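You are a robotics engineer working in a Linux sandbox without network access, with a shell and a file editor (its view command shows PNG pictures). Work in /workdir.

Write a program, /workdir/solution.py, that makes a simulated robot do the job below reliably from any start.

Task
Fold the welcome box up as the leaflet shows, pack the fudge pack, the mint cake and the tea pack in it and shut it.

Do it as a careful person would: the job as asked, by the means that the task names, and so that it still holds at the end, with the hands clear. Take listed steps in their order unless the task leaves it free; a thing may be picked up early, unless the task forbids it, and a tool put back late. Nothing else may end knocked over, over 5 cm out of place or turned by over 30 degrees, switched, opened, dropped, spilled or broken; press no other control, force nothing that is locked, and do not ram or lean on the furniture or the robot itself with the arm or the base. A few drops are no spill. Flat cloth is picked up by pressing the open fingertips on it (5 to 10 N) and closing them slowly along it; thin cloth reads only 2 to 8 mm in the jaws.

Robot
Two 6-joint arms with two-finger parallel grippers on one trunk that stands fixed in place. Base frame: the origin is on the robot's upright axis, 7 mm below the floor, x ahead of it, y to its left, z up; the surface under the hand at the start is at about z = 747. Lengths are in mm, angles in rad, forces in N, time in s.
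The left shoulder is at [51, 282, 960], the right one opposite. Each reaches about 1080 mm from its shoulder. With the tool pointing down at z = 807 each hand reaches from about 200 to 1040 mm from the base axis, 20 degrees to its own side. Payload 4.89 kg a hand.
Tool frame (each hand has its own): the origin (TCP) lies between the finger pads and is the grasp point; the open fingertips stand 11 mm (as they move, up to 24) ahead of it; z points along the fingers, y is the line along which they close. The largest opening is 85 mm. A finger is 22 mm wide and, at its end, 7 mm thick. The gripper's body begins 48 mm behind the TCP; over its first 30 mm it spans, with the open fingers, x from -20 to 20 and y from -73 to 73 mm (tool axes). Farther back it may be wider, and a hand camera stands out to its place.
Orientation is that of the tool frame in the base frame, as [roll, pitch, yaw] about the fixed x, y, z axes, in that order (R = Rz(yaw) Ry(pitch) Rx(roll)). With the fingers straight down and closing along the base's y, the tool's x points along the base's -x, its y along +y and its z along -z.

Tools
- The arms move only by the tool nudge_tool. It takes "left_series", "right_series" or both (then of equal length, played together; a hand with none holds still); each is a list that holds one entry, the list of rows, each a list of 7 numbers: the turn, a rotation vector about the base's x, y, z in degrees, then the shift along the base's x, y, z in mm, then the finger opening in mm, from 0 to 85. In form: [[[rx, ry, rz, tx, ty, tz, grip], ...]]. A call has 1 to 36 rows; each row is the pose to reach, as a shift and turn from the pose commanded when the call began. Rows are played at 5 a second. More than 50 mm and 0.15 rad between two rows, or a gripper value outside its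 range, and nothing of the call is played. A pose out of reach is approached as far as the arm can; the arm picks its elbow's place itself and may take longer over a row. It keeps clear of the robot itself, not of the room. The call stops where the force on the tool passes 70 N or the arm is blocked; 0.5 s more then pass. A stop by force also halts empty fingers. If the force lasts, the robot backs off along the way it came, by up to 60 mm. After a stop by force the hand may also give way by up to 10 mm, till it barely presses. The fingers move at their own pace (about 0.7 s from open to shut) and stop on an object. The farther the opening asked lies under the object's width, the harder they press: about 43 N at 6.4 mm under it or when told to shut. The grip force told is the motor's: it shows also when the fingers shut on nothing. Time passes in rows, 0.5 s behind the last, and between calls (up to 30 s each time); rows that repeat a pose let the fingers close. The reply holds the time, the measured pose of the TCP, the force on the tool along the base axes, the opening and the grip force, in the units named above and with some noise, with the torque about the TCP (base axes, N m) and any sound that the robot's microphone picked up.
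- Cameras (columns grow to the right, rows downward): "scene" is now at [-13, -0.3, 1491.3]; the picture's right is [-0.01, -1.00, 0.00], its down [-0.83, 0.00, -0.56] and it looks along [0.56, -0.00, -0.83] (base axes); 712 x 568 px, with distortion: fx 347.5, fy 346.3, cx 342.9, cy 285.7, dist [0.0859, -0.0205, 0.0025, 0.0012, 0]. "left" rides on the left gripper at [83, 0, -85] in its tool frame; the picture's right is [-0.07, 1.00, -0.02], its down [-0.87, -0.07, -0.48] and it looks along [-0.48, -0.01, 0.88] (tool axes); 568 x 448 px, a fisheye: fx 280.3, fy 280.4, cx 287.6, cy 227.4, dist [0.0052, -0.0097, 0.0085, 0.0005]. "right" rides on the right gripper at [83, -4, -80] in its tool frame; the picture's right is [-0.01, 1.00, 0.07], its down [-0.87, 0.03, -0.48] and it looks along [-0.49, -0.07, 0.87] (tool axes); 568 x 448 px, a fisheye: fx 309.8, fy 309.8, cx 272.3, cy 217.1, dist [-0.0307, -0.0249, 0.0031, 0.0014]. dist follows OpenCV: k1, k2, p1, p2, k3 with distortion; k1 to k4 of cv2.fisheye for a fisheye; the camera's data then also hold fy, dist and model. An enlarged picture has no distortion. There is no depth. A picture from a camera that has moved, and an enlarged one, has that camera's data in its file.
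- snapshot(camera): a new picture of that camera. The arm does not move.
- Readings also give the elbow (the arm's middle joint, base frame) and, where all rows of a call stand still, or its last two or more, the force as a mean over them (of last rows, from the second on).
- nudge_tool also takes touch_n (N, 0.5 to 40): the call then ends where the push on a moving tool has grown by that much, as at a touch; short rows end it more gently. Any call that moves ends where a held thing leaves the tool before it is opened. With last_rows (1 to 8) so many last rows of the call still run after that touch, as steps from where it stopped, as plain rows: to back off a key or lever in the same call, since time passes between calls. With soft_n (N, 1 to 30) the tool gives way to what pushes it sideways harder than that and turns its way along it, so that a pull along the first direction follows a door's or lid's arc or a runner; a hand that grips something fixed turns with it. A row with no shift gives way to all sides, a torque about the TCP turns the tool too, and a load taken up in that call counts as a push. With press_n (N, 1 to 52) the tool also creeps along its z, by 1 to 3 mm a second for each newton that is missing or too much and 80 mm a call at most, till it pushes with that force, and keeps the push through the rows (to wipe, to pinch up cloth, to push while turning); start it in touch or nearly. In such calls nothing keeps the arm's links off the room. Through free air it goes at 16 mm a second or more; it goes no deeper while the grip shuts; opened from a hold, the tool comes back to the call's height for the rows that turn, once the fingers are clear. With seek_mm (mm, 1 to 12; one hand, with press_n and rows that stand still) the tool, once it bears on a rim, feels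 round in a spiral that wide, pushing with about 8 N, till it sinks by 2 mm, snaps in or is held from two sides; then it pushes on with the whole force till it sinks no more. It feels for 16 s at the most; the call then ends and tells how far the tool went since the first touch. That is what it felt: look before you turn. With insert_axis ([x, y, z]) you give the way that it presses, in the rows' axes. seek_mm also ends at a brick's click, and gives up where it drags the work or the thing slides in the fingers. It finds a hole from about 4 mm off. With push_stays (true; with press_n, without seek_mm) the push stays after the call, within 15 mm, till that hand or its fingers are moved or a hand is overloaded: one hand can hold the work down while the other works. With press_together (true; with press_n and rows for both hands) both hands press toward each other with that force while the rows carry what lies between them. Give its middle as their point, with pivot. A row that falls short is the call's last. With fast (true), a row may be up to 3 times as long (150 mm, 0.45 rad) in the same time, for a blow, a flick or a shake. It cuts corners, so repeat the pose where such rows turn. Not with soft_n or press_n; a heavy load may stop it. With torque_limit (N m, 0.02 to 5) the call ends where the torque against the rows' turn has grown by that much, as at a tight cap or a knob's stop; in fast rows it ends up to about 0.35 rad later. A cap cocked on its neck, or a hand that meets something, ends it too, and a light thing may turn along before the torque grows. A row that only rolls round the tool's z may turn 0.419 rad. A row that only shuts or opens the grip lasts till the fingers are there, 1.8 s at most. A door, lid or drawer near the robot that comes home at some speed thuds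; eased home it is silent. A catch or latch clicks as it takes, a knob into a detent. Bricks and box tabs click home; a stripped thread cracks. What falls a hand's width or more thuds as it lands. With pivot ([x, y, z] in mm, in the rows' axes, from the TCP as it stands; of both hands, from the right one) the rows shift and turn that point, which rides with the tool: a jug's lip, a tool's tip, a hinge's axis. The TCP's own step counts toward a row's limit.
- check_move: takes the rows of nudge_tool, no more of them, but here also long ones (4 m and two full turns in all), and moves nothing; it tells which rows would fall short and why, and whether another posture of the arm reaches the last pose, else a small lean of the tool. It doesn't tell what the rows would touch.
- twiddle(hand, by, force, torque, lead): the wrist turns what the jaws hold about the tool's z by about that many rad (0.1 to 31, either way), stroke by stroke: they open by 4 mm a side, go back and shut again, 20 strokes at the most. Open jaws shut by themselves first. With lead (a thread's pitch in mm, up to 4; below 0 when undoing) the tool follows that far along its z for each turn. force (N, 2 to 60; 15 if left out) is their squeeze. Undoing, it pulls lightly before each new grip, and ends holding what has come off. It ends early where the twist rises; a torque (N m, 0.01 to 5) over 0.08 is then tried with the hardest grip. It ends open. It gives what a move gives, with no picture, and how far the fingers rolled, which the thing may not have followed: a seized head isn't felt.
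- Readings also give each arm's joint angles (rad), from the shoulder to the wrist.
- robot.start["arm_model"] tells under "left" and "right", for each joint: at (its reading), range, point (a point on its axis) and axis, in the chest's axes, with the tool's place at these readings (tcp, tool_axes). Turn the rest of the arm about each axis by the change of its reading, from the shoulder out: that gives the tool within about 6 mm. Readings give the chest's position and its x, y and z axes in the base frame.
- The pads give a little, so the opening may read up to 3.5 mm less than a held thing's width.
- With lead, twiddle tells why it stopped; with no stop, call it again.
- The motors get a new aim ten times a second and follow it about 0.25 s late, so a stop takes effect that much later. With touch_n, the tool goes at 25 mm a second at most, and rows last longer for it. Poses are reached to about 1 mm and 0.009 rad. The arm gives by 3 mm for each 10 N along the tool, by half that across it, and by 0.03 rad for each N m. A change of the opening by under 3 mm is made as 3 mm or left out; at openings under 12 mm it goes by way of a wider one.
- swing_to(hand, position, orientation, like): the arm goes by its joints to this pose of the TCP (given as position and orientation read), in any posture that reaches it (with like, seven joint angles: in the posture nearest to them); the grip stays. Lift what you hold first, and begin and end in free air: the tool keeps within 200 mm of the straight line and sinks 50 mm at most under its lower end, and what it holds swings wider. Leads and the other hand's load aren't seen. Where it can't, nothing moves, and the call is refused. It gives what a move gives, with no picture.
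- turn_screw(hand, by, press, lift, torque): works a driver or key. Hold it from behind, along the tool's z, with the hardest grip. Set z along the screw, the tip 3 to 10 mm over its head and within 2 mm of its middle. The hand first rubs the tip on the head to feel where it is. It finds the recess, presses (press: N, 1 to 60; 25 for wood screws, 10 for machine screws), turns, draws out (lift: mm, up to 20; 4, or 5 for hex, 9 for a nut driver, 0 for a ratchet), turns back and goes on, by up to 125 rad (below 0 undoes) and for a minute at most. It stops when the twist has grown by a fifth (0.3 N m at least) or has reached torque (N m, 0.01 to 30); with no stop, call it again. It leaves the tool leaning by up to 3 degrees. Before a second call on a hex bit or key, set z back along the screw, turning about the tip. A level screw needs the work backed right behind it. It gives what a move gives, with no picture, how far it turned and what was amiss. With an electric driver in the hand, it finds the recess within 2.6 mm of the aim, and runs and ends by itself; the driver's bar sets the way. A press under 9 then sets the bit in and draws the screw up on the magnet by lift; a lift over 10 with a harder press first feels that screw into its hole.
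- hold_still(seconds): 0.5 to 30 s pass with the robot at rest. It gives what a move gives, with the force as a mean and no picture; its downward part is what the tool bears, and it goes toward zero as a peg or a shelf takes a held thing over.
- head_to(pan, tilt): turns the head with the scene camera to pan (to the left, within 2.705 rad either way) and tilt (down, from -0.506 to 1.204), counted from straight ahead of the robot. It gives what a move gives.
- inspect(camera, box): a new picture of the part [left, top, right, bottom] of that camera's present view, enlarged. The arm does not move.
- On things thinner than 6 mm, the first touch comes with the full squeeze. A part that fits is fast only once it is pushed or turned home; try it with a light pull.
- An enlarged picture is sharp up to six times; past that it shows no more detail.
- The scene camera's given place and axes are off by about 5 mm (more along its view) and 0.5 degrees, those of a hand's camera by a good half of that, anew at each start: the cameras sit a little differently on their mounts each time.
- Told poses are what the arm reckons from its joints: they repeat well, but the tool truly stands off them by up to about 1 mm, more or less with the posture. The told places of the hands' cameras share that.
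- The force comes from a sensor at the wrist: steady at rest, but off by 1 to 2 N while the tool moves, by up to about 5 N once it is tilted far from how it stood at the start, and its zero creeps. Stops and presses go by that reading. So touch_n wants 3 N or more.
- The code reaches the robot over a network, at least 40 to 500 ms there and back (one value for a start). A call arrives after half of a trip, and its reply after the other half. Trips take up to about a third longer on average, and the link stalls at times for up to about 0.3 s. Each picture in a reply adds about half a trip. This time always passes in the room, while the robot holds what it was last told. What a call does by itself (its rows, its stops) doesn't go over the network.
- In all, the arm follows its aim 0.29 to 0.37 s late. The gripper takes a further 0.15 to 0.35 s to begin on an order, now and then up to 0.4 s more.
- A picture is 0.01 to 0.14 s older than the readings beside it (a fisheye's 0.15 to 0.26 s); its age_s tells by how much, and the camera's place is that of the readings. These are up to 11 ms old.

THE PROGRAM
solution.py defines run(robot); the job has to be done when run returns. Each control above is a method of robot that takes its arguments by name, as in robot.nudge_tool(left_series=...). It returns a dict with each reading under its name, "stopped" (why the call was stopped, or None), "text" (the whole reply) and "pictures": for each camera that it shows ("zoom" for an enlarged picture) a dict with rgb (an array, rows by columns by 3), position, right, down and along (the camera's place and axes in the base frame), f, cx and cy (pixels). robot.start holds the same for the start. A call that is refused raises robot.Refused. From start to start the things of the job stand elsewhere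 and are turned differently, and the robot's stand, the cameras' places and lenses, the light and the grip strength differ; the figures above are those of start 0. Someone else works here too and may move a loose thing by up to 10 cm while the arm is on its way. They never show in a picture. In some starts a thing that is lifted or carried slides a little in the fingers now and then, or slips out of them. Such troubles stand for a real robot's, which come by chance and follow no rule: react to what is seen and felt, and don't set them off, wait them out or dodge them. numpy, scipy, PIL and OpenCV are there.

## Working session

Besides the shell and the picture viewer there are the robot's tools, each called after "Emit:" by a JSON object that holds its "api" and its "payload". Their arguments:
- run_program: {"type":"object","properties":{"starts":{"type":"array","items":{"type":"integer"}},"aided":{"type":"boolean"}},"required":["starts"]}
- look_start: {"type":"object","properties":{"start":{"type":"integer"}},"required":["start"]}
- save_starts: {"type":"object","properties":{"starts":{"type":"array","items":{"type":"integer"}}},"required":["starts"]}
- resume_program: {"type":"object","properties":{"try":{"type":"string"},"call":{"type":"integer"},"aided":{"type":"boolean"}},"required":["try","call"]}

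Start 0 reads:
clock: 0.0
left_position: [675.9, 245.9, 996.4]
left_orientation: [-3.14, 0.0, 3.139]
left_force: [0.0, 0.0, 0.0]
left_ft_torque: [0.0, 0.0, 0.0]
left_finger_gap: 85.3
left_grip_force: 0.1
left_joint angles: [0.063, 0.367, 0.0, 1.511, 1.876, 1.569, 0.063]
left_elbow: [212.1, 403.0, 1357.0]
right_position: [574.3, -350.3, 1044.5]
right_orientation: [3.141, 0.0, -3.141]
right_force: [0.0, 0.0, 0.0]
right_ft_torque: [0.0, 0.0, 0.0]
right_finger_gap: 85.3
right_grip_force: 0.0
right_joint angles: [-0.126, 0.051, 0.0, 1.772, 1.824, 1.571, -0.126]
right_elbow: [82.0, -416.0, 1384.1]
chest position: [0.0, -0.2, 959.9]
chest axes: [[1.0, -0.0003, 0.0], [0.0003, 1.0, 0.0], [0.0, 0.0, 1.0]]
head pan, tilt: [-0.005, 0.977]
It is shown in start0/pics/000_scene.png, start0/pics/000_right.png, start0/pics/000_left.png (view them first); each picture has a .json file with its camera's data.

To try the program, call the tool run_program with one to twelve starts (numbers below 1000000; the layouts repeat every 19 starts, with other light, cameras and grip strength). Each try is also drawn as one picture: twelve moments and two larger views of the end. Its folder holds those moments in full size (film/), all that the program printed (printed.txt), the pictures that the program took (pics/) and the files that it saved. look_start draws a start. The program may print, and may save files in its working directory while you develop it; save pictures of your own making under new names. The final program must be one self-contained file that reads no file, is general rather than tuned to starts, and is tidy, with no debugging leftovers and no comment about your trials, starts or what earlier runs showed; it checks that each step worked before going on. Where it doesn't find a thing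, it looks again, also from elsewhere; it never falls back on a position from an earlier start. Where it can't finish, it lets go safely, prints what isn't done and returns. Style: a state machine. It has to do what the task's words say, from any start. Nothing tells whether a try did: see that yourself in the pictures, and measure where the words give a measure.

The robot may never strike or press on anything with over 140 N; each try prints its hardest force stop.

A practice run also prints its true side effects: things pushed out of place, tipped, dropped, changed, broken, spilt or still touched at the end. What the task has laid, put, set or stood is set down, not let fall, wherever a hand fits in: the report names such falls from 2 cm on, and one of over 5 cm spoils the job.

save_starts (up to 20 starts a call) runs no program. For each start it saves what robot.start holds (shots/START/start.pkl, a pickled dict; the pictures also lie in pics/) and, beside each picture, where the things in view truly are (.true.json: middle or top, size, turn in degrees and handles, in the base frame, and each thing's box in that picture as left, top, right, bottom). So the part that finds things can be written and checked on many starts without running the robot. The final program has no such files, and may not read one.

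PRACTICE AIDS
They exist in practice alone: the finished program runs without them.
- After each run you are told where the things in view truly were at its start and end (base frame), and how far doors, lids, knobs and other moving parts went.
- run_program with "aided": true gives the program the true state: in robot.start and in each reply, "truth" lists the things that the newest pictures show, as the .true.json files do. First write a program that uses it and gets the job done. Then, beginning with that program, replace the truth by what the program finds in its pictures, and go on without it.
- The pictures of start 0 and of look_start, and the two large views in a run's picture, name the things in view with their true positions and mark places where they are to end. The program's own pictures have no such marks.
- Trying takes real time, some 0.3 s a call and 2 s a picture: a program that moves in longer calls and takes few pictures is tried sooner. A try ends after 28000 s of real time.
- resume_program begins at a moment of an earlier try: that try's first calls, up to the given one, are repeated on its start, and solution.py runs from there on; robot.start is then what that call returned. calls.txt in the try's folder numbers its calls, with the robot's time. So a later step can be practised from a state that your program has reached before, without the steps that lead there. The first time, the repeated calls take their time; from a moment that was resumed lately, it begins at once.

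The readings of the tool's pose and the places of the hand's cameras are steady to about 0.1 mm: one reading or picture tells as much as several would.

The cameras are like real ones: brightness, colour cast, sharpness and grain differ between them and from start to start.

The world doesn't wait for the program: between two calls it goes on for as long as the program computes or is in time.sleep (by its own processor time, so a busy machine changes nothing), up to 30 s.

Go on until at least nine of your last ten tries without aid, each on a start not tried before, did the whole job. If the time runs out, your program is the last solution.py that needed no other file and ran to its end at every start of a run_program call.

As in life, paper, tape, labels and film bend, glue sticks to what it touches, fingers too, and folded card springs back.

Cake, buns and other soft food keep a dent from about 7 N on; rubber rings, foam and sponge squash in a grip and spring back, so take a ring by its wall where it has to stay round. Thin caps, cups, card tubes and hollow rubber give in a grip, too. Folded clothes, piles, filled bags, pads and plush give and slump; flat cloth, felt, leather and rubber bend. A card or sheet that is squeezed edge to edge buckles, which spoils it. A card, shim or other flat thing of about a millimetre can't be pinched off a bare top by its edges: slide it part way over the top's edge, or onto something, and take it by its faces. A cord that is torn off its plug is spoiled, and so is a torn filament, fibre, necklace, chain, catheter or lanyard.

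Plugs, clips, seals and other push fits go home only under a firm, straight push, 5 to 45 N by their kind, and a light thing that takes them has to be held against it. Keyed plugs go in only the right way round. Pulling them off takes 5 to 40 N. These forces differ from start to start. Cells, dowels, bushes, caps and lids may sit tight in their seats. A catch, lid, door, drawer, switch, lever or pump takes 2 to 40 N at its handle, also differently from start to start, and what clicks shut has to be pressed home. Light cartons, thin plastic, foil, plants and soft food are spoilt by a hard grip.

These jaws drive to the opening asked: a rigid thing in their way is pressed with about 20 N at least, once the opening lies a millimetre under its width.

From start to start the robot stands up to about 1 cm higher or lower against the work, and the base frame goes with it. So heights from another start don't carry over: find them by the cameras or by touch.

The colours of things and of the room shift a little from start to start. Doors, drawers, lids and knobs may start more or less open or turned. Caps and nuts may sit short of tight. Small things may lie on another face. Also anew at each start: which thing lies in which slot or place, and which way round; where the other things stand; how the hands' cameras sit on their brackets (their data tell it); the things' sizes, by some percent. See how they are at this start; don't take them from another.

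```bash
cd /workdir; ls -laR . | head -50; cat start0/pics/*.json; nproc; free -g; python3 -V
```

```text
.:
total 16
drwxr-xr-x  4 agent agent 4096 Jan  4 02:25 .
drwxr-xr-x 22 root  root  4096 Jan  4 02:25 ..
drwxr-xr-x  2 agent agent 4096 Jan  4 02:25 pics
drwxr-xr-x  3 agent agent 4096 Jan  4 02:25 start0

./pics:
total 8
drwxr-xr-x 2 agent agent 4096 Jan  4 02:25 .
drwxr-xr-x 4 agent agent 4096 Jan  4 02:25 ..

./start0:
total 12
drwxr-xr-x 3 agent agent 4096 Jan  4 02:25 .
drwxr-xr-x 4 agent agent 4096 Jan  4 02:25 ..
drwxr-xr-x 2 agent agent 4096 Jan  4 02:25 pics

./start0/pics:
total 1208
drwxr-xr-x 2 agent agent   4096 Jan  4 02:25 .
drwxr-xr-x 3 agent agent   4096 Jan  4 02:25 ..
-rw-r--r-- 1 agent agent    273 Jan  1  1970 000_left.json
-rw-r--r-- 1 agent agent 338637 Jan  1  1970 000_left.png
-rw-r--r-- 1 agent agent    275 Jan  1  1970 000_right.json
-rw-r--r-- 1 agent agent 346031 Jan  1  1970 000_right.png
-rw-r--r-- 1 agent agent    271 Jan  1  1970 000_scene.json
-rw-r--r-- 1 agent agent 527439 Jan  1  1970 000_scene.png
{"position": [593.2, 245.7, 1082.5], "right": [0.0704, 0.9973, 0.0212], "down": [0.8736, -0.0719, 0.4812], "along": [0.4815, -0.0153, -0.8763], "f": 280.3, "cx": 287.6, "cy": 227.4, "fy": 280.4, "dist": [0.0052, -0.0097, 0.0085, 0.0005], "model": "fisheye", "age_s": 0.183}{"position": [492.3, -355.2, 1124.1], "right": [0.0077, 0.9975, -0.0707], "down": [0.8736, 0.0276, 0.4859], "along": [0.4866, -0.0655, -0.8712], "f": 309.8, "cx": 272.3, "cy": 217.1, "fy": 309.8, "dist": [-0.0307, -0.0249, 0.0031, 0.0014], "model": "fisheye", "age_s": 0.209}{"position": [-13.0, -0.3, 1491.3], "right": [-0.0055, -1.0, 0.0], "down": [-0.8293, 0.0045, -0.5588], "along": [0.5588, -0.0031, -0.8293], "f": 347.5, "cx": 342.9, "cy": 285.7, "fy": 346.3, "dist":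 [0.0859, -0.0205, 0.0025, 0.0012, 0], "model": "radial", "age_s": 0.029}2
               total        used        free      shared  buff/cache   available
Mem:               3           0           3           0           0           3
Swap:              0           0           0
Python 3.13.15
```

View /workdir/start0/pics/000_scene.png

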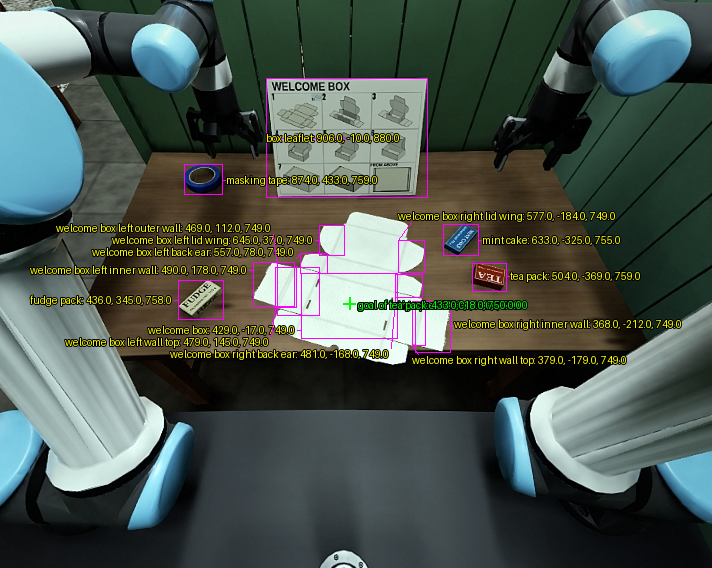

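View /workdir/start0/pics/000_left.png

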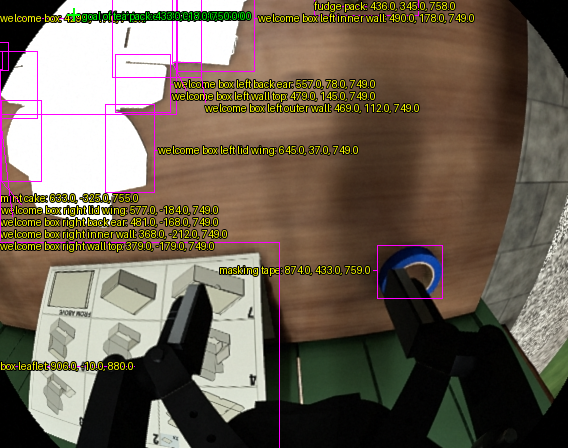

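View /workdir/start0/pics/000_right.png

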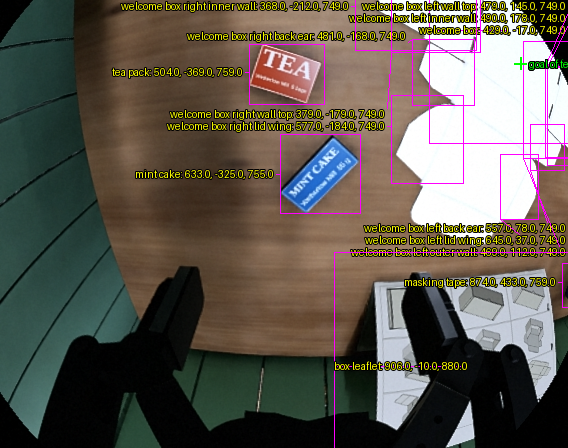

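Emit:
{"api": "save_starts", "payload": {"starts": [0,1,2,3,4,5,6,7,8,9,10,11,12,13,14,15,16,17,18]}}

```text
shots/0: start.pkl, pics/000_scene.true.json, pics/000_right.true.json, pics/000_left.true.json
shots/1: start.pkl, pics/000_scene.true.json, pics/000_right.true.json, pics/000_left.true.json
shots/2: start.pkl, pics/000_scene.true.json, pics/000_right.true.json, pics/000_left.true.json
shots/3: start.pkl, pics/000_scene.true.json, pics/000_right.true.json, pics/000_left.true.json
shots/4: start.pkl, pics/000_scene.true.json, pics/000_right.true.json, pics/000_left.true.json
shots/5: start.pkl, pics/000_scene.true.json, pics/000_right.true.json, pics/000_left.true.json
shots/6: start.pkl, pics/000_scene.true.json, pics/000_right.true.json, pics/000_left.true.json
shots/7: start.pkl, pics/000_scene.true.json, pics/000_right.true.json, pics/000_left.true.json
shots/8: start.pkl, pics/000_scene.true.json, pics/000_right.true.json, pics/000_left.true.json
shots/9: start.pkl, pics/000_scene.true.json, pics/000_right.true.json, pics/000_left.true.json
shots/10: start.pkl, pics/000_scene.true.json, pics/000_right.true.json, pics/000_left.true.json
shots/11: start.pkl, pics/000_scene.true.json, pics/000_right.true.json, pics/000_left.true.json
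shots/12: start.pkl, pics/000_scene.true.json, pics/000_right.true.json, pics/000_left.true.json
shots/13: start.pkl, pics/000_scene.true.json, pics/000_right.true.json, pics/000_left.true.json
shots/14: start.pkl, pics/000_scene.true.json, pics/000_right.true.json, pics/000_left.true.json
shots/15: start.pkl, pics/000_scene.true.json, pics/000_right.true.json, pics/000_left.true.json
shots/16: start.pkl, pics/000_scene.true.json, pics/000_right.true.json, pics/000_left.true.json
shots/17: start.pkl, pics/000_scene.true.json, pics/000_right.true.json, pics/000_left.true.json
shots/18: start.pkl, pics/000_scene.true.json, pics/000_right.true.json, pics/000_left.true.json
```

```bash
cd /workdir; cat > solution.py <<'E'
import numpy as np, json
from PIL import Image
def run(robot):
    print(robot.start.keys())
    print(robot.start['text'])
    print(json.dumps(robot.start.get('truth'),default=str))
    print(robot.start['arm_model'])
    for box in ([262,72,432,202],[270,90,350,135],[345,90,425,135],[270,125,350,170],[345,125,425,170],[270,158,350,200],[345,158,425,200],[240,200,460,375]):
        r=robot.inspect(camera='scene',box=box)
        print(r['text'])
E
```

```text
(no output)
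```

Emit:
{"api": "run_program", "payload": {"starts": [0], "aided": true}}

```text
start 0: the program ran to its end; ended at 2 s after 8 calls; force stops 0; side effects: none; picture: runs/002_start0/film.png
truly, at the start (base frame, mm): welcome box middle [429.0, -17.0, 749.0], turned -107.0 degrees; fudge pack middle [436.0, 345.0, 758.0], turned -34.0 degrees; welcome box inside top [433.0, -18.0, 750.0], turned -107.0 degrees; mint cake middle [633.0, -325.0, 755.0], turned 140.0 degrees; tea pack middle [504.0, -369.0, 759.0], turned 72.0 degrees; welcome box left inner wall middle [490.0, 178.0, 749.0], turned to 0.0 degrees (shut 90.0, open 0.0); welcome box left back ear middle [557.0, 78.0, 749.0], turned to 0.0 degrees (shut 90.0, open 0.0); welcome box left lid wing middle [645.0, 37.0, 749.0], turned to 0.0 degrees (shut 90.0, open 0.0); welcome box left wall top middle [479.0, 145.0, 749.0], turned to 0.0 degrees (shut 90.0, open 0.0); welcome box right lid wing middle [577.0, -184.0, 749.0], turned to 0.0 degrees (shut 90.0, open 0.0); welcome box left outer wall middle [469.0, 112.0, 749.0], turned to 0.0 degrees (shut 90.0, open 0.0); welcome box right back ear middle [481.0, -168.0, 749.0], turned to 0.0 degrees (shut 90.0, open 0.0); masking tape middle [874.0, 433.0, 759.0], turned -77.0 degrees; box leaflet middle [906.0, -10.0, 880.0], turned -89.0 degrees; welcome box right inner wall middle [368.0, -212.0, 749.0], turned to 0.0 degrees (shut 90.0, open 0.0); welcome box right wall top middle [379.0, -179.0, 749.0], turned to 0.0 degrees (shut 90.0, open 0.0)
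truly, at the end (base frame, mm): welcome box middle [429.0, -17.0, 749.0], turned -107.0 degrees; fudge pack middle [436.0, 345.0, 758.0], turned -34.0 degrees; welcome box inside top [433.0, -18.0, 750.0], turned -107.0 degrees; mint cake middle [633.0, -325.0, 755.0], turned 140.0 degrees; tea pack middle [504.0, -369.0, 759.0], turned 72.0 degrees; welcome box left inner wall middle [490.0, 178.0, 749.0], turned to 0.0 degrees (shut 90.0, open 0.0); welcome box left back ear middle [557.0, 78.0, 749.0], turned to 0.0 degrees (shut 90.0, open 0.0); welcome box left lid wing middle [645.0, 37.0, 749.0], turned to 0.0 degrees (shut 90.0, open 0.0); welcome box left wall top middle [479.0, 145.0, 749.0], turned to 0.0 degrees (shut 90.0, open 0.0); welcome box right lid wing middle [577.0, -184.0, 749.0], turned to 0.0 degrees (shut 90.0, open 0.0); welcome box left outer wall middle [469.0, 112.0, 749.0], turned to 0.0 degrees (shut 90.0, open 0.0); welcome box right back ear middle [481.0, -168.0, 749.0], turned to 0.0 degrees (shut 90.0, open 0.0); masking tape middle [874.0, 433.0, 759.0], turned -77.0 degrees; box leaflet middle [906.0, -10.0, 880.0], turned -89.0 degrees; welcome box right inner wall middle [368.0, -212.0, 749.0], turned to 0.0 degrees (shut 90.0, open 0.0); welcome box right wall top middle [379.0, -179.0, 749.0], turned to 0.0 degrees (shut 90.0, open 0.0)
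truly, parts that move: welcome box left inner wall turns from 90 (shut) to 0 (open) degrees: 0 at the start, 0 to 0 on the way, 0 at the end; welcome box left back ear turns from 90 (shut) to 0 (open) degrees: 0 at the start, 0 to 0 on the way, 0 at the end; welcome box left lid wing turns from 90 (shut) to 0 (open) degrees: 0 at the start, 0 to 0 on the way, 0 at the end; welcome box left wall top turns from 90 (shut) to 0 (open) degrees: 0 at the start, 0 to 0 on the way, 0 at the end; welcome box right lid wing turns from 90 (shut) to 0 (open) degrees: 0 at the start, 0 to 0 on the way, 0 at the end; welcome box left outer wall turns from 90 (shut) to 0 (open) degrees: 0 at the start, 0 to 0 on the way, 0 at the end; welcome box right back ear turns from 90 (shut) to 0 (open) degrees: 0 at the start, 0 to 0 on the way, 0 at the end; welcome box right inner wall turns from 90 (shut) to 0 (open) degrees: 0 at the start, 0 to 0 on the way, 0 at the end
33.0, 759.0], "size": [105.0, 105.0, 24.0], "yaw": -77.0, "tilt": 0, "foot_top_z": [747.0, 771.0]}, {"name": "box leaflet", "centre": [906.0, -10.0, 880.0], "size": [420.0, 193.0, 265.0], "yaw": -89.0, "tilt": 0, "foot_top_z": [747.0, 1013.0]}, {"name": "welcome box right inner wall", "centre": [368.0, -212.0, 749.0], "handles": [[362.0, -234.0, 749.0]], "moves": "turns", "axis": [-0.96, 0.3, 0.0], "pivot": [378.0, -183.0, 749.0], "now": 0.0, "shut_open": [90.0, 0.0]}, {"name": "welcome box right wall top", "centre": [379.0, -179.0, 749.0], "moves": "turns", "axis": [-0.96, 0.3, 0.0], "pivot": [380.0, -176.0, 749.0], "now": 0.0, "shut_open": [90.0, 0.0]}]
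{'left': {'at': [0.0637, 0.36634, 0.0, 1.51128, 1.87693, 1.56923, 0.06248], 'range': [[-2.96706, 2.96706], [-1.65806, 1.95477], [0.0, 0.0], [0.03491, 2.86234], [-1.15192, 4.76475], [-2.96706, 2.96706], [-3.05433, 3.05433]], 'point': [[60.0, 420.0, 0.0], [51.2, 282.3, 0.0], [51.2, 282.3, 0.0], [211.5, 403.3, 396.8], [584.4, 379.6, 278.4], [576.3, 252.8, 278.4], [676.0, 246.3, 178.4]], 'axis': [[0.0, 0.0, -1.0], [0.0636, 0.998, 0.0], [0.0, 0.0, 0.0], [0.0636, 0.998, 0.0], [-0.0636, -0.998, 0.0], [0.998, -0.0636, -0.0007], [0.0008, 0.0016, 1.0]], 'slides': [False, False, False, False, False, False, False], 'tcp': [675.9, 246.1, 36.3], 'tool_axes': [[-1.0, 0.0011, 0.0008], [0.0011, 1.0, -0.0016], [-0.0008, -0.0016, -1.0]]}, 'right': {'at': [-0.12619, 0.05131, 0.0, 1.77186, 1.82369, 1.57045, -0.12601], 'range': [[-2.96706, 2.96706], [-1.65806, 1.95477], [0.0, 0.0], [0.03491, 2.86234], [-1.15192, 4.76475], [-2.96706, 2.96706], [-3.05433, 3.05433]], 'point': [[60.0, -420.0, 0.0], [77.4, -283.1, 0.0], [77.4, -283.1, 0.0], [82.5, -415.8, 424.4], [459.1, -463.6, 326.6], [475.0, -337.6, 326.6], [574.3, -350.1, 226.6]], 'axis': [[0.0, 0.0, 1.0], [0.1258, 0.992, 0.0], [0.0, 0.0, 0.0], [0.1258, 0.992, 0.0], [-0.1258, -0.992, 0.0], [-0.992, 0.1258, -0.0006], [0.0006, 0.0003, -1.0]], 'slides': [False, False, False, False, False, False, False], 'tcp': [574.4, -350.1, 84.6], 'tool_axes': [[-1.0, 0.0001, -0.0006], [0.0001, 1.0, 0.0003], [0.0006, 0.0003, -1.0]]}}
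4.22 times; it has an f, cx and cy of its own
9.04 times; it has an f, cx and cy of its own
9.05 times; it has an f, cx and cy of its own
8.98 times; it has an f, cx and cy of its own
9.00 times; it has an f, cx and cy of its own
8.96 times; it has an f, cx and cy of its own
8.97 times; it has an f, cx and cy of its own
3.26 times; it has an f, cx and cy of its own
```

```bash
cd /workdir; ls -R runs | head -50; head -c 7000 runs/002_start0/printed.txt; echo; cat runs/002_start0/calls.txt
```

```text
runs:
002_start0

runs/002_start0:
calls.txt
film
film.png
pics
printed.txt
solution.py

runs/002_start0/film:
00_0s.png
01_0s.png
02_0s.png
03_0s.png
04_0s.png
05_0s.png
06_2s.png
07_2s.png
08_2s.png
09_2s.png
10_2s.png
11_2s.png

runs/002_start0/pics:
000_left.json
000_left.png
000_right.json
000_right.png
000_scene.json
000_scene.png
001_zoom.json
001_zoom.png
002_zoom.json
002_zoom.png
003_zoom.json
003_zoom.png
004_zoom.json
004_zoom.png
005_zoom.json
005_zoom.png
006_zoom.json
006_zoom.png
007_zoom.json
007_zoom.png
008_zoom.json
008_zoom.png
dict_keys(['stopped', 'text', 'clock', 'left_position', 'left_orientation', 'left_force', 'left_ft_torque', 'left_finger_gap', 'left_grip_force', 'left_joint angles', 'left_elbow', 'right_position', 'right_orientation', 'right_force', 'right_ft_torque', 'right_finger_gap', 'right_grip_force', 'right_joint angles', 'right_elbow', 'chest position', 'chest axes', 'head pan, tilt', 'truth', 'pictures', 'arm_model'])
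clock: 0.0
left_position: [675.9, 245.9, 996.4]
left_orientation: [-3.14, 0.0, 3.139]
left_force: [0.0, 0.0, 0.0]
left_ft_torque: [0.0, 0.0, 0.0]
left_finger_gap: 85.3
left_grip_force: 0.1
left_joint angles: [0.063, 0.367, 0.0, 1.511, 1.876, 1.569, 0.063]
left_elbow: [212.1, 403.0, 1357.0]
right_position: [574.3, -350.3, 1044.5]
right_orientation: [3.141, 0.0, -3.141]
right_force: [0.0, 0.0, 0.0]
right_ft_torque: [0.0, 0.0, 0.0]
right_finger_gap: 85.3
right_grip_force: 0.0
right_joint angles: [-0.126, 0.051, 0.0, 1.772, 1.824, 1.571, -0.126]
right_elbow: [82.0, -416.0, 1384.1]
chest position: [0.0, -0.2, 959.9]
chest axes: [[1.0, -0.0003, 0.0], [0.0003, 1.0, 0.0], [0.0, 0.0, 1.0]]
head pan, tilt: [-0.005, 0.977]
[{"name": "welcome box", "centre": [429.0, -17.0, 749.0], "size": [206.0, 128.0, 3.0], "yaw": -107.0, "tilt": 0, "foot_top_z": [747.0, 750.0]}, {"name": "fudge pack", "centre": [436.0, 345.0, 758.0], "size": [93.0, 45.0, 21.0], "yaw": -34.0, "tilt": 0, "foot_top_z": [747.0, 769.0]}, {"name": "welcome box inside", "top": [433.0, -18.0, 750.0], "size": [162.0, 101.0], "yaw": -107.0}, {"name": "mint cake", "centre": [633.0, -325.0, 755.0], "size": [99.0, 45.0, 16.0], "yaw": 140.0, "tilt": 0, "foot_top_z": [747.0, 763.0]}, {"name": "tea pack", "centre": [504.0, -369.0, 759.0], "size": [70.0, 52.0, 24.0], "yaw": 72.0, "tilt": 0, "foot_top_z": [747.0, 772.0]}, {"name": "welcome box left inner wall", "centre": [490.0, 178.0, 749.0], "handles": [[496.0, 200.0, 749.0]], "moves": "turns", "axis": [0.96, -0.3, 0.0], "pivot": [480.0, 148.0, 749.0], "now": 0.0, "shut_open": [90.0, 0.0]}, {"name": "welcome box left back ear", "centre": [557.0, 78.0, 749.0], "handles": [[560.0, 101.0, 749.0]], "moves": "turns", "axis": [0.96, -0.3, 0.0], "pivot": [551.0, 50.0, 749.0], "now": 0.0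, "shut_open": [90.0, 0.0]}, {"name": "welcome box left lid wing", "centre": [645.0, 37.0, 749.0], "handles": [[665.0, 54.0, 749.0]], "moves": "turns", "axis": [0.96, -0.3, 0.0], "pivot": [636.0, 15.0, 749.0], "now": 0.0, "shut_open": [90.0, 0.0]}, {"name": "welcome box left wall top", "centre": [479.0, 145.0, 749.0], "moves": "turns", "axis": [0.96, -0.3, 0.0], "pivot": [478.0, 142.0, 749.0], "now": 0.0, "shut_open": [90.0, 0.0]}, {"name": "welcome box right lid wing", "centre": [577.0, -184.0, 749.0], "handles": [[583.0, -210.0, 749.0]], "moves": "turns", "axis": [-0.96, 0.3, 0.0], "pivot": [581.0, -161.0, 749.0], "now": 0.0, "shut_open": [90.0, 0.0]}, {"name": "welcome box left outer wall", "centre": [469.0, 112.0, 749.0], "moves": "turns", "axis": [0.96, -0.3, 0.0], "pivot": [460.0, 81.0, 749.0], "now": 0.0, "shut_open": [90.0, 0.0]}, {"name": "welcome box right back ear", "centre": [481.0, -168.0, 749.0], "handles": [[470.0, -189.0, 749.0]], "moves": "turns", "axis": [-0.96, 0.3, 0.0], "pivot": [491.0, -141.0, 749.0], "now": 0.0, "shut_open": [90.0, 0.0]}, {"name": "masking tape", "centre": [874.0, 433.0, 759.0], "size": [105.0, 105.0, 24.0], "yaw": -77.0, "tilt": 0, "foot_top_z": [747.0, 771.0]}, {"name": "box leaflet", "centre": [906.0, -10.0, 880.0], "size": [420.0, 193.0, 265.0], "yaw": -89.0, "tilt": 0, "foot_top_z": [747.0, 1013.0]}, {"name": "welcome box right inner wall", "centre": [368.0, -212.0, 749.0], "handles": [[362.0, -234.0, 749.0]], "moves": "turns", "axis": [-0.96, 0.3, 0.0], "pivot": [378.0, -183.0, 749.0], "now": 0.0, "shut_open": [90.0, 0.0]}, {"name": "welcome box right wall top", "centre": [379.0, -179.0, 749.0], "moves": "turns", "axis": [-0.96, 0.3, 0.0], "pivot": [380.0, -176.0, 749.0], "now": 0.0, "shut_open": [90.0, 0.0]}]
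{'left': {'at': [0.0637, 0.36634, 0.0, 1.51128, 1.87693, 1.56923, 0.06248], 'range': [[-2.96706, 2.96706], [-1.65806, 1.95477], [0.0, 0.0], [0.03491, 2.86234], [-1.15192, 4.76475], [-2.96706, 2.96706], [-3.05433, 3.05433]], 'point': [[60.0, 420.0, 0.0], [51.2, 282.3, 0.0], [51.2, 282.3, 0.0], [211.5, 403.3, 396.8], [584.4, 379.6, 278.4], [576.3, 252.8, 278.4], [676.0, 246.3, 178.4]], 'axis': [[0.0, 0.0, -1.0], [0.0636, 0.998, 0.0], [0.0, 0.0, 0.0], [0.0636, 0.998, 0.0], [-0.0636, -0.998, 0.0], [0.998, -0.0636, -0.0007], [0.0008, 0.0016, 1.0]], 'slides': [False, False, False, False, False, False, False], 'tcp': [675.9, 246.1, 36.3], 'tool_axes': [[-1.0, 0.0011, 0.0008], [0.0011, 1.0, -0.0016], [-0.0008, -0.0016, -1.0]]}, 'right': {'at': [-0.12619, 0.05131, 0.0, 1.77186, 1.82369, 1.57045, -0.12601], 'range': [[-2.96706, 2.96706], [-1.65806, 1.95477], [0.0, 0.0], [0.03491, 2.86234], [-1.15192, 4.76475], [-2.96706, 2.96706], [-3.05433, 3.05433]], 'point': [[60.0, -420.0, 0.0], [77.4, -283.1, 0.0], [77.4, -283.1, 0.0], [82.5, -415.8, 424.4], [459.1, -463.6, 326.6], [475.0, -337.6, 326.6], [574.3, -350.1, 226.6]], 'axis': [[0.0, 0.0, 1.0], [0.1258, 0.992, 0.0], [0.0, 0.0, 0.0], [0.1258, 0.992, 0.0], [-0.1258, -0.992, 0.0], [-0.992, 0.1258, -0.0006], [0.0006, 0.0003, -1.0]], 'slides': [False, False, False, False, False, False, False], 'tcp': [574.4, -350.1, 84.6], 'tool_axes': [[-1.0, 0.0001, -0.0006], [0.0001, 1.0, 0.0003], [0.0006, 0.0003, -1.0]]}}
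4.22 times; it has an f, cx and cy of its own
9.04 times; it has an f, cx and cy of its own
9.05 times; it has an f, cx and cy of its own
8.98 times; it has an f, cx and cy of its own
9.00 times; it has an f, cx and cy of its own
8.96 times; it has an f, cx and cy of its own
8.97 times; it has an f, cx and cy of its own
3.26 times; it has an f, cx and cy of its own

1 0.1 s inspect
2 0.3 s inspect
3 0.6 s inspect
4 0.9 s inspect
5 1.1 s inspect
6 1.4 s inspect
7 1.6 s inspect
8 1.9 s inspect
```

View /workdir/runs/002_start0/pics/001_zoom.png

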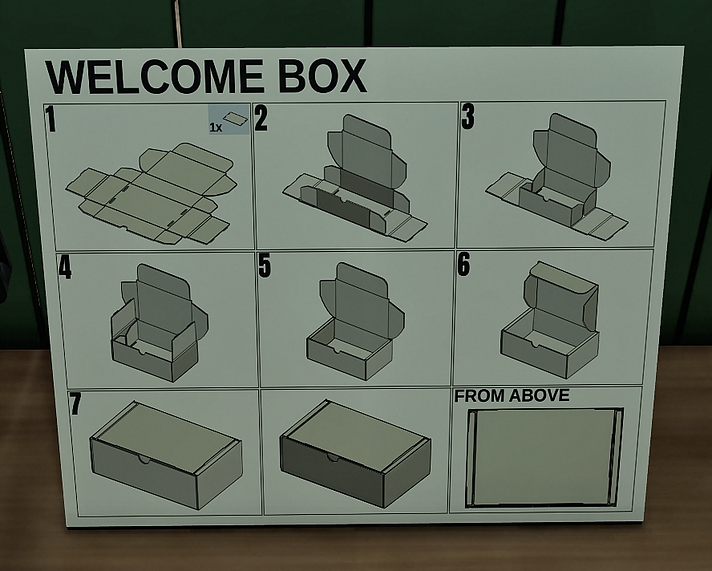

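View /workdir/runs/002_start0/pics/008_zoom.png

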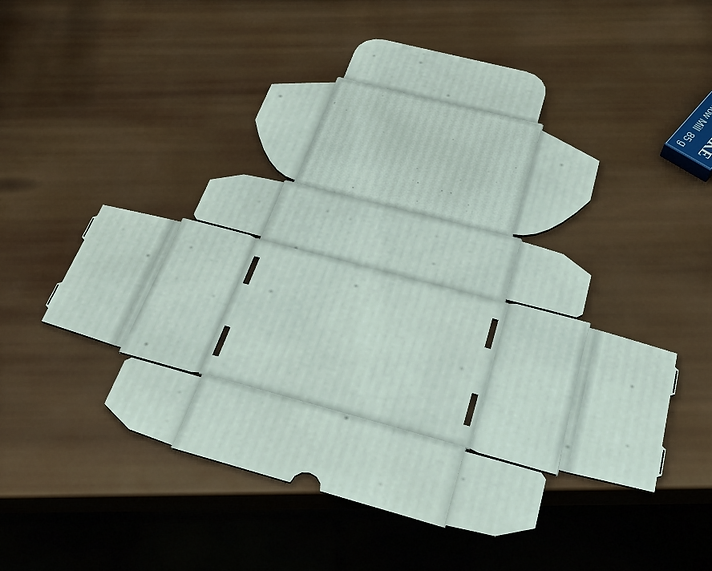

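View /workdir/runs/002_start0/film.png

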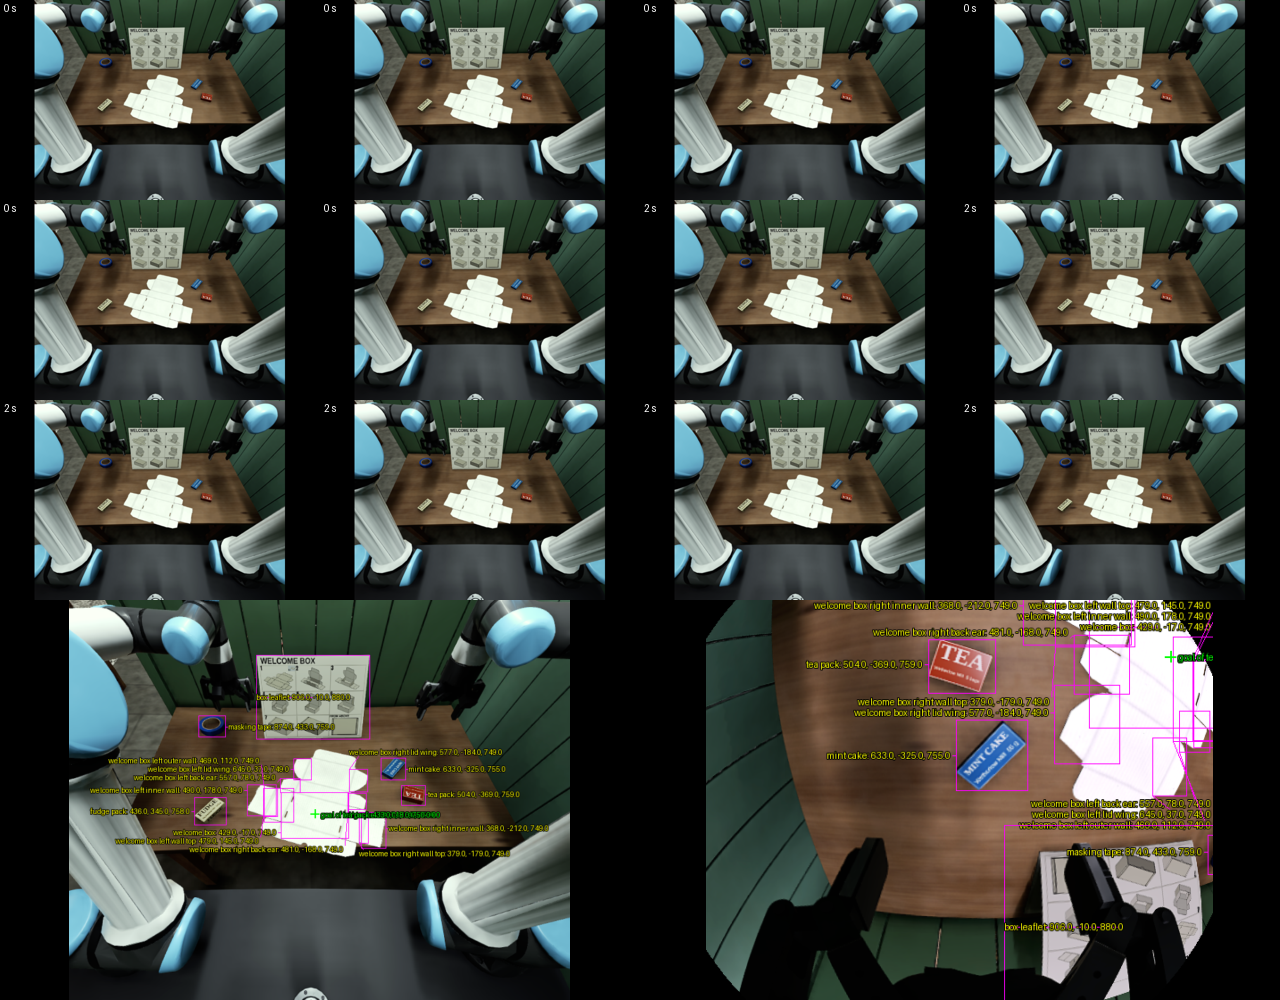

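```bash
cd /workdir; python3 -c "
from PIL import Image
ims=[Image.open(f'runs/002_start0/pics/00{i}_zoom.png') for i in range(2,8)]
print([i.size for i in ims])
W=Image.new('RGB',(1424,1200))
for k,i in enumerate(ims): W.paste(i,((k%2)*712,(k//2)*400))
W.save('/tmp/a.png')
W=Image.new('RGB',(480*4,330*5))
import pickle
for s in range(19):
    d=pickle.load(open(f'shots/{s}/start.pkl','rb'))
    W.paste(Image.fromarray(d['pictures']['scene']['rgb']).crop((110,70,590,400)),((s%4)*480,(s//4)*330))
W.save('/tmp/b.png')
"
python3 - <<'E'
import json,pickle
for s in range(19):
    t=json.load(open(f'/workdir/shots/{s}/pics/000_scene.true.json'))
    if s==0: print(type(t), str(t)[:300])
    d=pickle.load(open(f'/workdir/shots/{s}/start.pkl','rb'))
    if isinstance(t,dict): t=t['things']
    print(s,d['chest position'],d['head pan, tilt'])
    for o in t:
        if 'size' in o and 'inside' not in o['name'] and 'leaflet' not in o['name']: print('   ',o['name'],o.get('centre'),o['size'],o['yaw'])
E
pip list 2>/dev/null
```

```text
[(712, 571), (712, 571), (712, 571), (712, 571), (712, 571), (712, 571)]
<class 'dict'> {'time_s': 0.0, 'things': [{'name': 'welcome box', 'centre': [429.0, -17.0, 749.0], 'size': [206.0, 128.0, 3.0], 'yaw': -107.0, 'tilt': 0, 'foot_top_z': [747.0, 750.0], 'box': [301, 273, 397, 338]}, {'name': 'fudge pack', 'centre': [436.0, 345.0, 758.0], 'size': [93.0, 45.0, 21.0], 'yaw': -34.0, 'ti
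0 [0.0, -0.2, 959.9] [-0.005, 0.977]
    welcome box [429.0, -17.0, 749.0] [206.0, 128.0, 3.0] -107.0
    fudge pack [436.0, 345.0, 758.0] [93.0, 45.0, 21.0] -34.0
    mint cake [633.0, -325.0, 755.0] [99.0, 45.0, 16.0] 140.0
    tea pack [504.0, -369.0, 759.0] [70.0, 52.0, 24.0] 72.0
    masking tape [874.0, 433.0, 759.0] [105.0, 105.0, 24.0] -77.0
1 [-0.0, 0.0, 959.9] [0.098, 1.009]
    welcome box [415.0, 42.0, 741.0] [206.0, 128.0, 3.0] -80.0
    fudge pack [425.0, 425.0, 750.0] [98.0, 47.0, 21.0] -46.0
    mint cake [370.0, -320.0, 749.0] [108.0, 49.0, 17.0] 92.0
    tea pack [563.0, -183.0, 752.0] [76.0, 56.0, 25.0] -88.0
2 [-0.0, 0.1, 960.1] [0.133, 0.997]
    welcome box [415.0, 37.0, 741.0] [206.0, 128.0, 3.0] -70.0
    fudge pack [492.0, 381.0, 751.0] [102.0, 49.0, 22.0] -27.0
    mint cake [639.0, -301.0, 748.0] [107.0, 48.0, 17.0] -58.0
    tea pack [400.0, -251.0, 751.0] [70.0, 52.0, 24.0] -123.0
3 [-0.0, 0.2, 960.1] [0.061, 0.915]
    welcome box [462.0, 45.0, 739.0] [206.0, 128.0, 3.0] -87.0
    fudge pack [561.0, -283.0, 749.0] [100.0, 48.0, 21.0] -162.0
    mint cake [542.0, 441.0, 745.0] [94.0, 43.0, 15.0] 154.0
    tea pack [738.0, -156.0, 750.0] [74.0, 55.0, 25.0] 84.0
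4 [-0.1, -0.1, 959.9] [0.061, 0.887]
    welcome box [524.0, -20.0, 732.0] [206.0, 128.0, 3.0] -80.0
    fudge pack [486.0, 320.0, 741.0] [103.0, 49.0, 21.0] -117.0
    mint cake [655.0, -340.0, 738.0] [93.0, 42.0, 15.0] -30.0
    tea pack [831.0, -216.0, 742.0] [74.0, 55.0, 23.0] -159.0
5 [0.2, 0.1, 960.0] [-0.192, 0.976]
    welcome box [387.0, -143.0, 735.0] [206.0, 128.0, 3.0] -102.0
    fudge pack [582.0, -442.0, 744.0] [94.0, 45.0, 21.0] -28.0
    mint cake [404.0, -489.0, 742.0] [95.0, 43.0, 16.0] -20.0
    tea pack [586.0, 243.0, 746.0] [73.0, 54.0, 24.0] -76.0
6 [-0.1, -0.1, 959.9] [-0.075, 0.752]
    welcome box [674.0, -28.0, 735.0] [206.0, 128.0, 3.0] -80.0
    fudge pack [649.0, 383.0, 745.0] [99.0, 47.0, 24.0] 165.0
    mint cake [577.0, -336.0, 742.0] [102.0, 46.0, 17.0] 143.0
    tea pack [883.0, -224.0, 746.0] [69.0, 51.0, 25.0] -167.0
7 [0.0, 0.0, 960.0] [-0.072, 0.738]
    welcome box [585.0, -42.0, 746.0] [206.0, 128.0, 3.0] -97.0
    fudge pack [732.0, -346.0, 756.0] [94.0, 45.0, 23.0] 126.0
    mint cake [847.0, -276.0, 753.0] [93.0, 42.0, 17.0] -89.0
    tea pack [624.0, 324.0, 755.0] [71.0, 53.0, 22.0] -56.0
8 [0.1, -0.1, 959.9] [0.058, 0.864]
    welcome box [564.0, -35.0, 747.0] [206.0, 128.0, 3.0] -58.0
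    fudge pack [603.0, -300.0, 756.0] [94.0, 45.0, 21.0] -82.0
    mint cake [853.0, -109.0, 753.0] [102.0, 46.0, 16.0] -80.0
    tea pack [516.0, 328.0, 757.0] [73.0, 55.0, 22.0] 30.0
9 [0.1, -0.2, 959.9] [-0.052, 0.845]
    welcome box [569.0, 29.0, 741.0] [206.0, 128.0, 3.0] -72.0
    fudge pack [664.0, 336.0, 751.0] [94.0, 45.0, 22.0] 121.0
    mint cake [638.0, -319.0, 748.0] [94.0, 42.0, 16.0] -121.0
    tea pack [874.0, -237.0, 752.0] [74.0, 55.0, 24.0] 68.0
10 [0.1, -0.0, 959.9] [-0.007, 1.016]
    welcome box [482.0, 160.0, 738.0] [206.0, 128.0, 3.0] -15.0
    fudge pack [434.0, -350.0, 747.0] [96.0, 46.0, 21.0] 134.0
    mint cake [298.0, 336.0, 744.0] [105.0, 47.0, 15.0] 85.0
    tea pack [584.0, -104.0, 747.0] [71.0, 53.0, 22.0] 150.0
11 [0.0, -0.1, 960.1] [-0.056, 1.021]
    welcome box [443.0, -152.0, 732.0] [206.0, 128.0, 3.0] -62.0
    fudge pack [538.0, -476.0, 741.0] [94.0, 45.0, 21.0] -120.0
    mint cake [384.0, 318.0, 738.0] [104.0, 47.0, 15.0] 46.0
    tea pack [384.0, -377.0, 742.0] [71.0, 53.0, 22.0] -17.0
12 [0.1, 0.0, 959.9] [0.141, 0.887]
    welcome box [384.0, 83.0, 742.0] [206.0, 128.0, 3.0] -96.0
    fudge pack [351.0, 397.0, 752.0] [97.0, 46.0, 24.0] 70.0
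    mint cake [558.0, -150.0, 749.0] [99.0, 44.0, 16.0] -59.0
    tea pack [307.0, -226.0, 752.0] [65.0, 49.0, 23.0] -140.0
13 [0.0, 0.1, 960.1] [-0.103, 0.73]
    welcome box [585.0, 78.0, 751.0] [206.0, 128.0, 3.0] -108.0
    fudge pack [639.0, -382.0, 761.0] [94.0, 45.0, 22.0] -82.0
    mint cake [626.0, -166.0, 758.0] [108.0, 49.0, 16.0] -68.0
    tea pack [657.0, 431.0, 762.0] [69.0, 51.0, 25.0] 13.0
14 [0.0, -0.1, 960.0] [0.058, 0.813]
    welcome box [685.0, 77.0, 734.0] [206.0, 128.0, 3.0] -97.0
    fudge pack [737.0, -354.0, 743.0] [103.0, 49.0, 22.0] -48.0
    mint cake [757.0, 368.0, 740.0] [93.0, 42.0, 15.0] -46.0
    tea pack [835.0, -207.0, 744.0] [71.0, 53.0, 23.0] -119.0
15 [-0.0, 0.0, 959.9] [-0.014, 0.853]
    welcome box [573.0, 146.0, 735.0] [206.0, 128.0, 3.0] -91.0
    fudge pack [785.0, 325.0, 743.0] [105.0, 50.0, 20.0] -4.0
    mint cake [567.0, -294.0, 742.0] [99.0, 44.0, 17.0] 115.0
    tea pack [668.0, -141.0, 746.0] [75.0, 56.0, 25.0] 74.0
16 [0.1, 0.1, 960.1] [-0.056, 0.913]
    welcome box [513.0, -2.0, 736.0] [206.0, 128.0, 3.0] -88.0
    fudge pack [722.0, -291.0, 746.0] [101.0, 48.0, 22.0] 165.0
    mint cake [629.0, 321.0, 743.0] [108.0, 49.0, 16.0] 12.0
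    tea pack [743.0, -182.0, 747.0] [65.0, 48.0, 25.0] 103.0
17 [0.0, -0.0, 959.9] [0.213, 1.047]
    welcome box [421.0, 81.0, 739.0] [206.0, 128.0, 3.0] -127.0
    fudge pack [397.0, 490.0, 748.0] [105.0, 50.0, 20.0] 121.0
    mint cake [489.0, -343.0, 746.0] [98.0, 44.0, 16.0] -2.0
    tea pack [435.0, -147.0, 750.0] [65.0, 48.0, 24.0] 43.0
    masking tape [826.0, 560.0, 750.0] [109.0, 109.0, 24.0] -28.0
18 [-0.0, 0.0, 960.2] [0.063, 0.913]
    welcome box [622.0, 22.0, 737.0] [206.0, 128.0, 3.0] -116.0
    fudge pack [586.0, 353.0, 747.0] [100.0, 48.0, 21.0] 25.0
    mint cake [672.0, -325.0, 744.0] [98.0, 44.0, 15.0] -130.0
    tea pack [526.0, -314.0, 748.0] [66.0, 49.0, 24.0] -4.0
```

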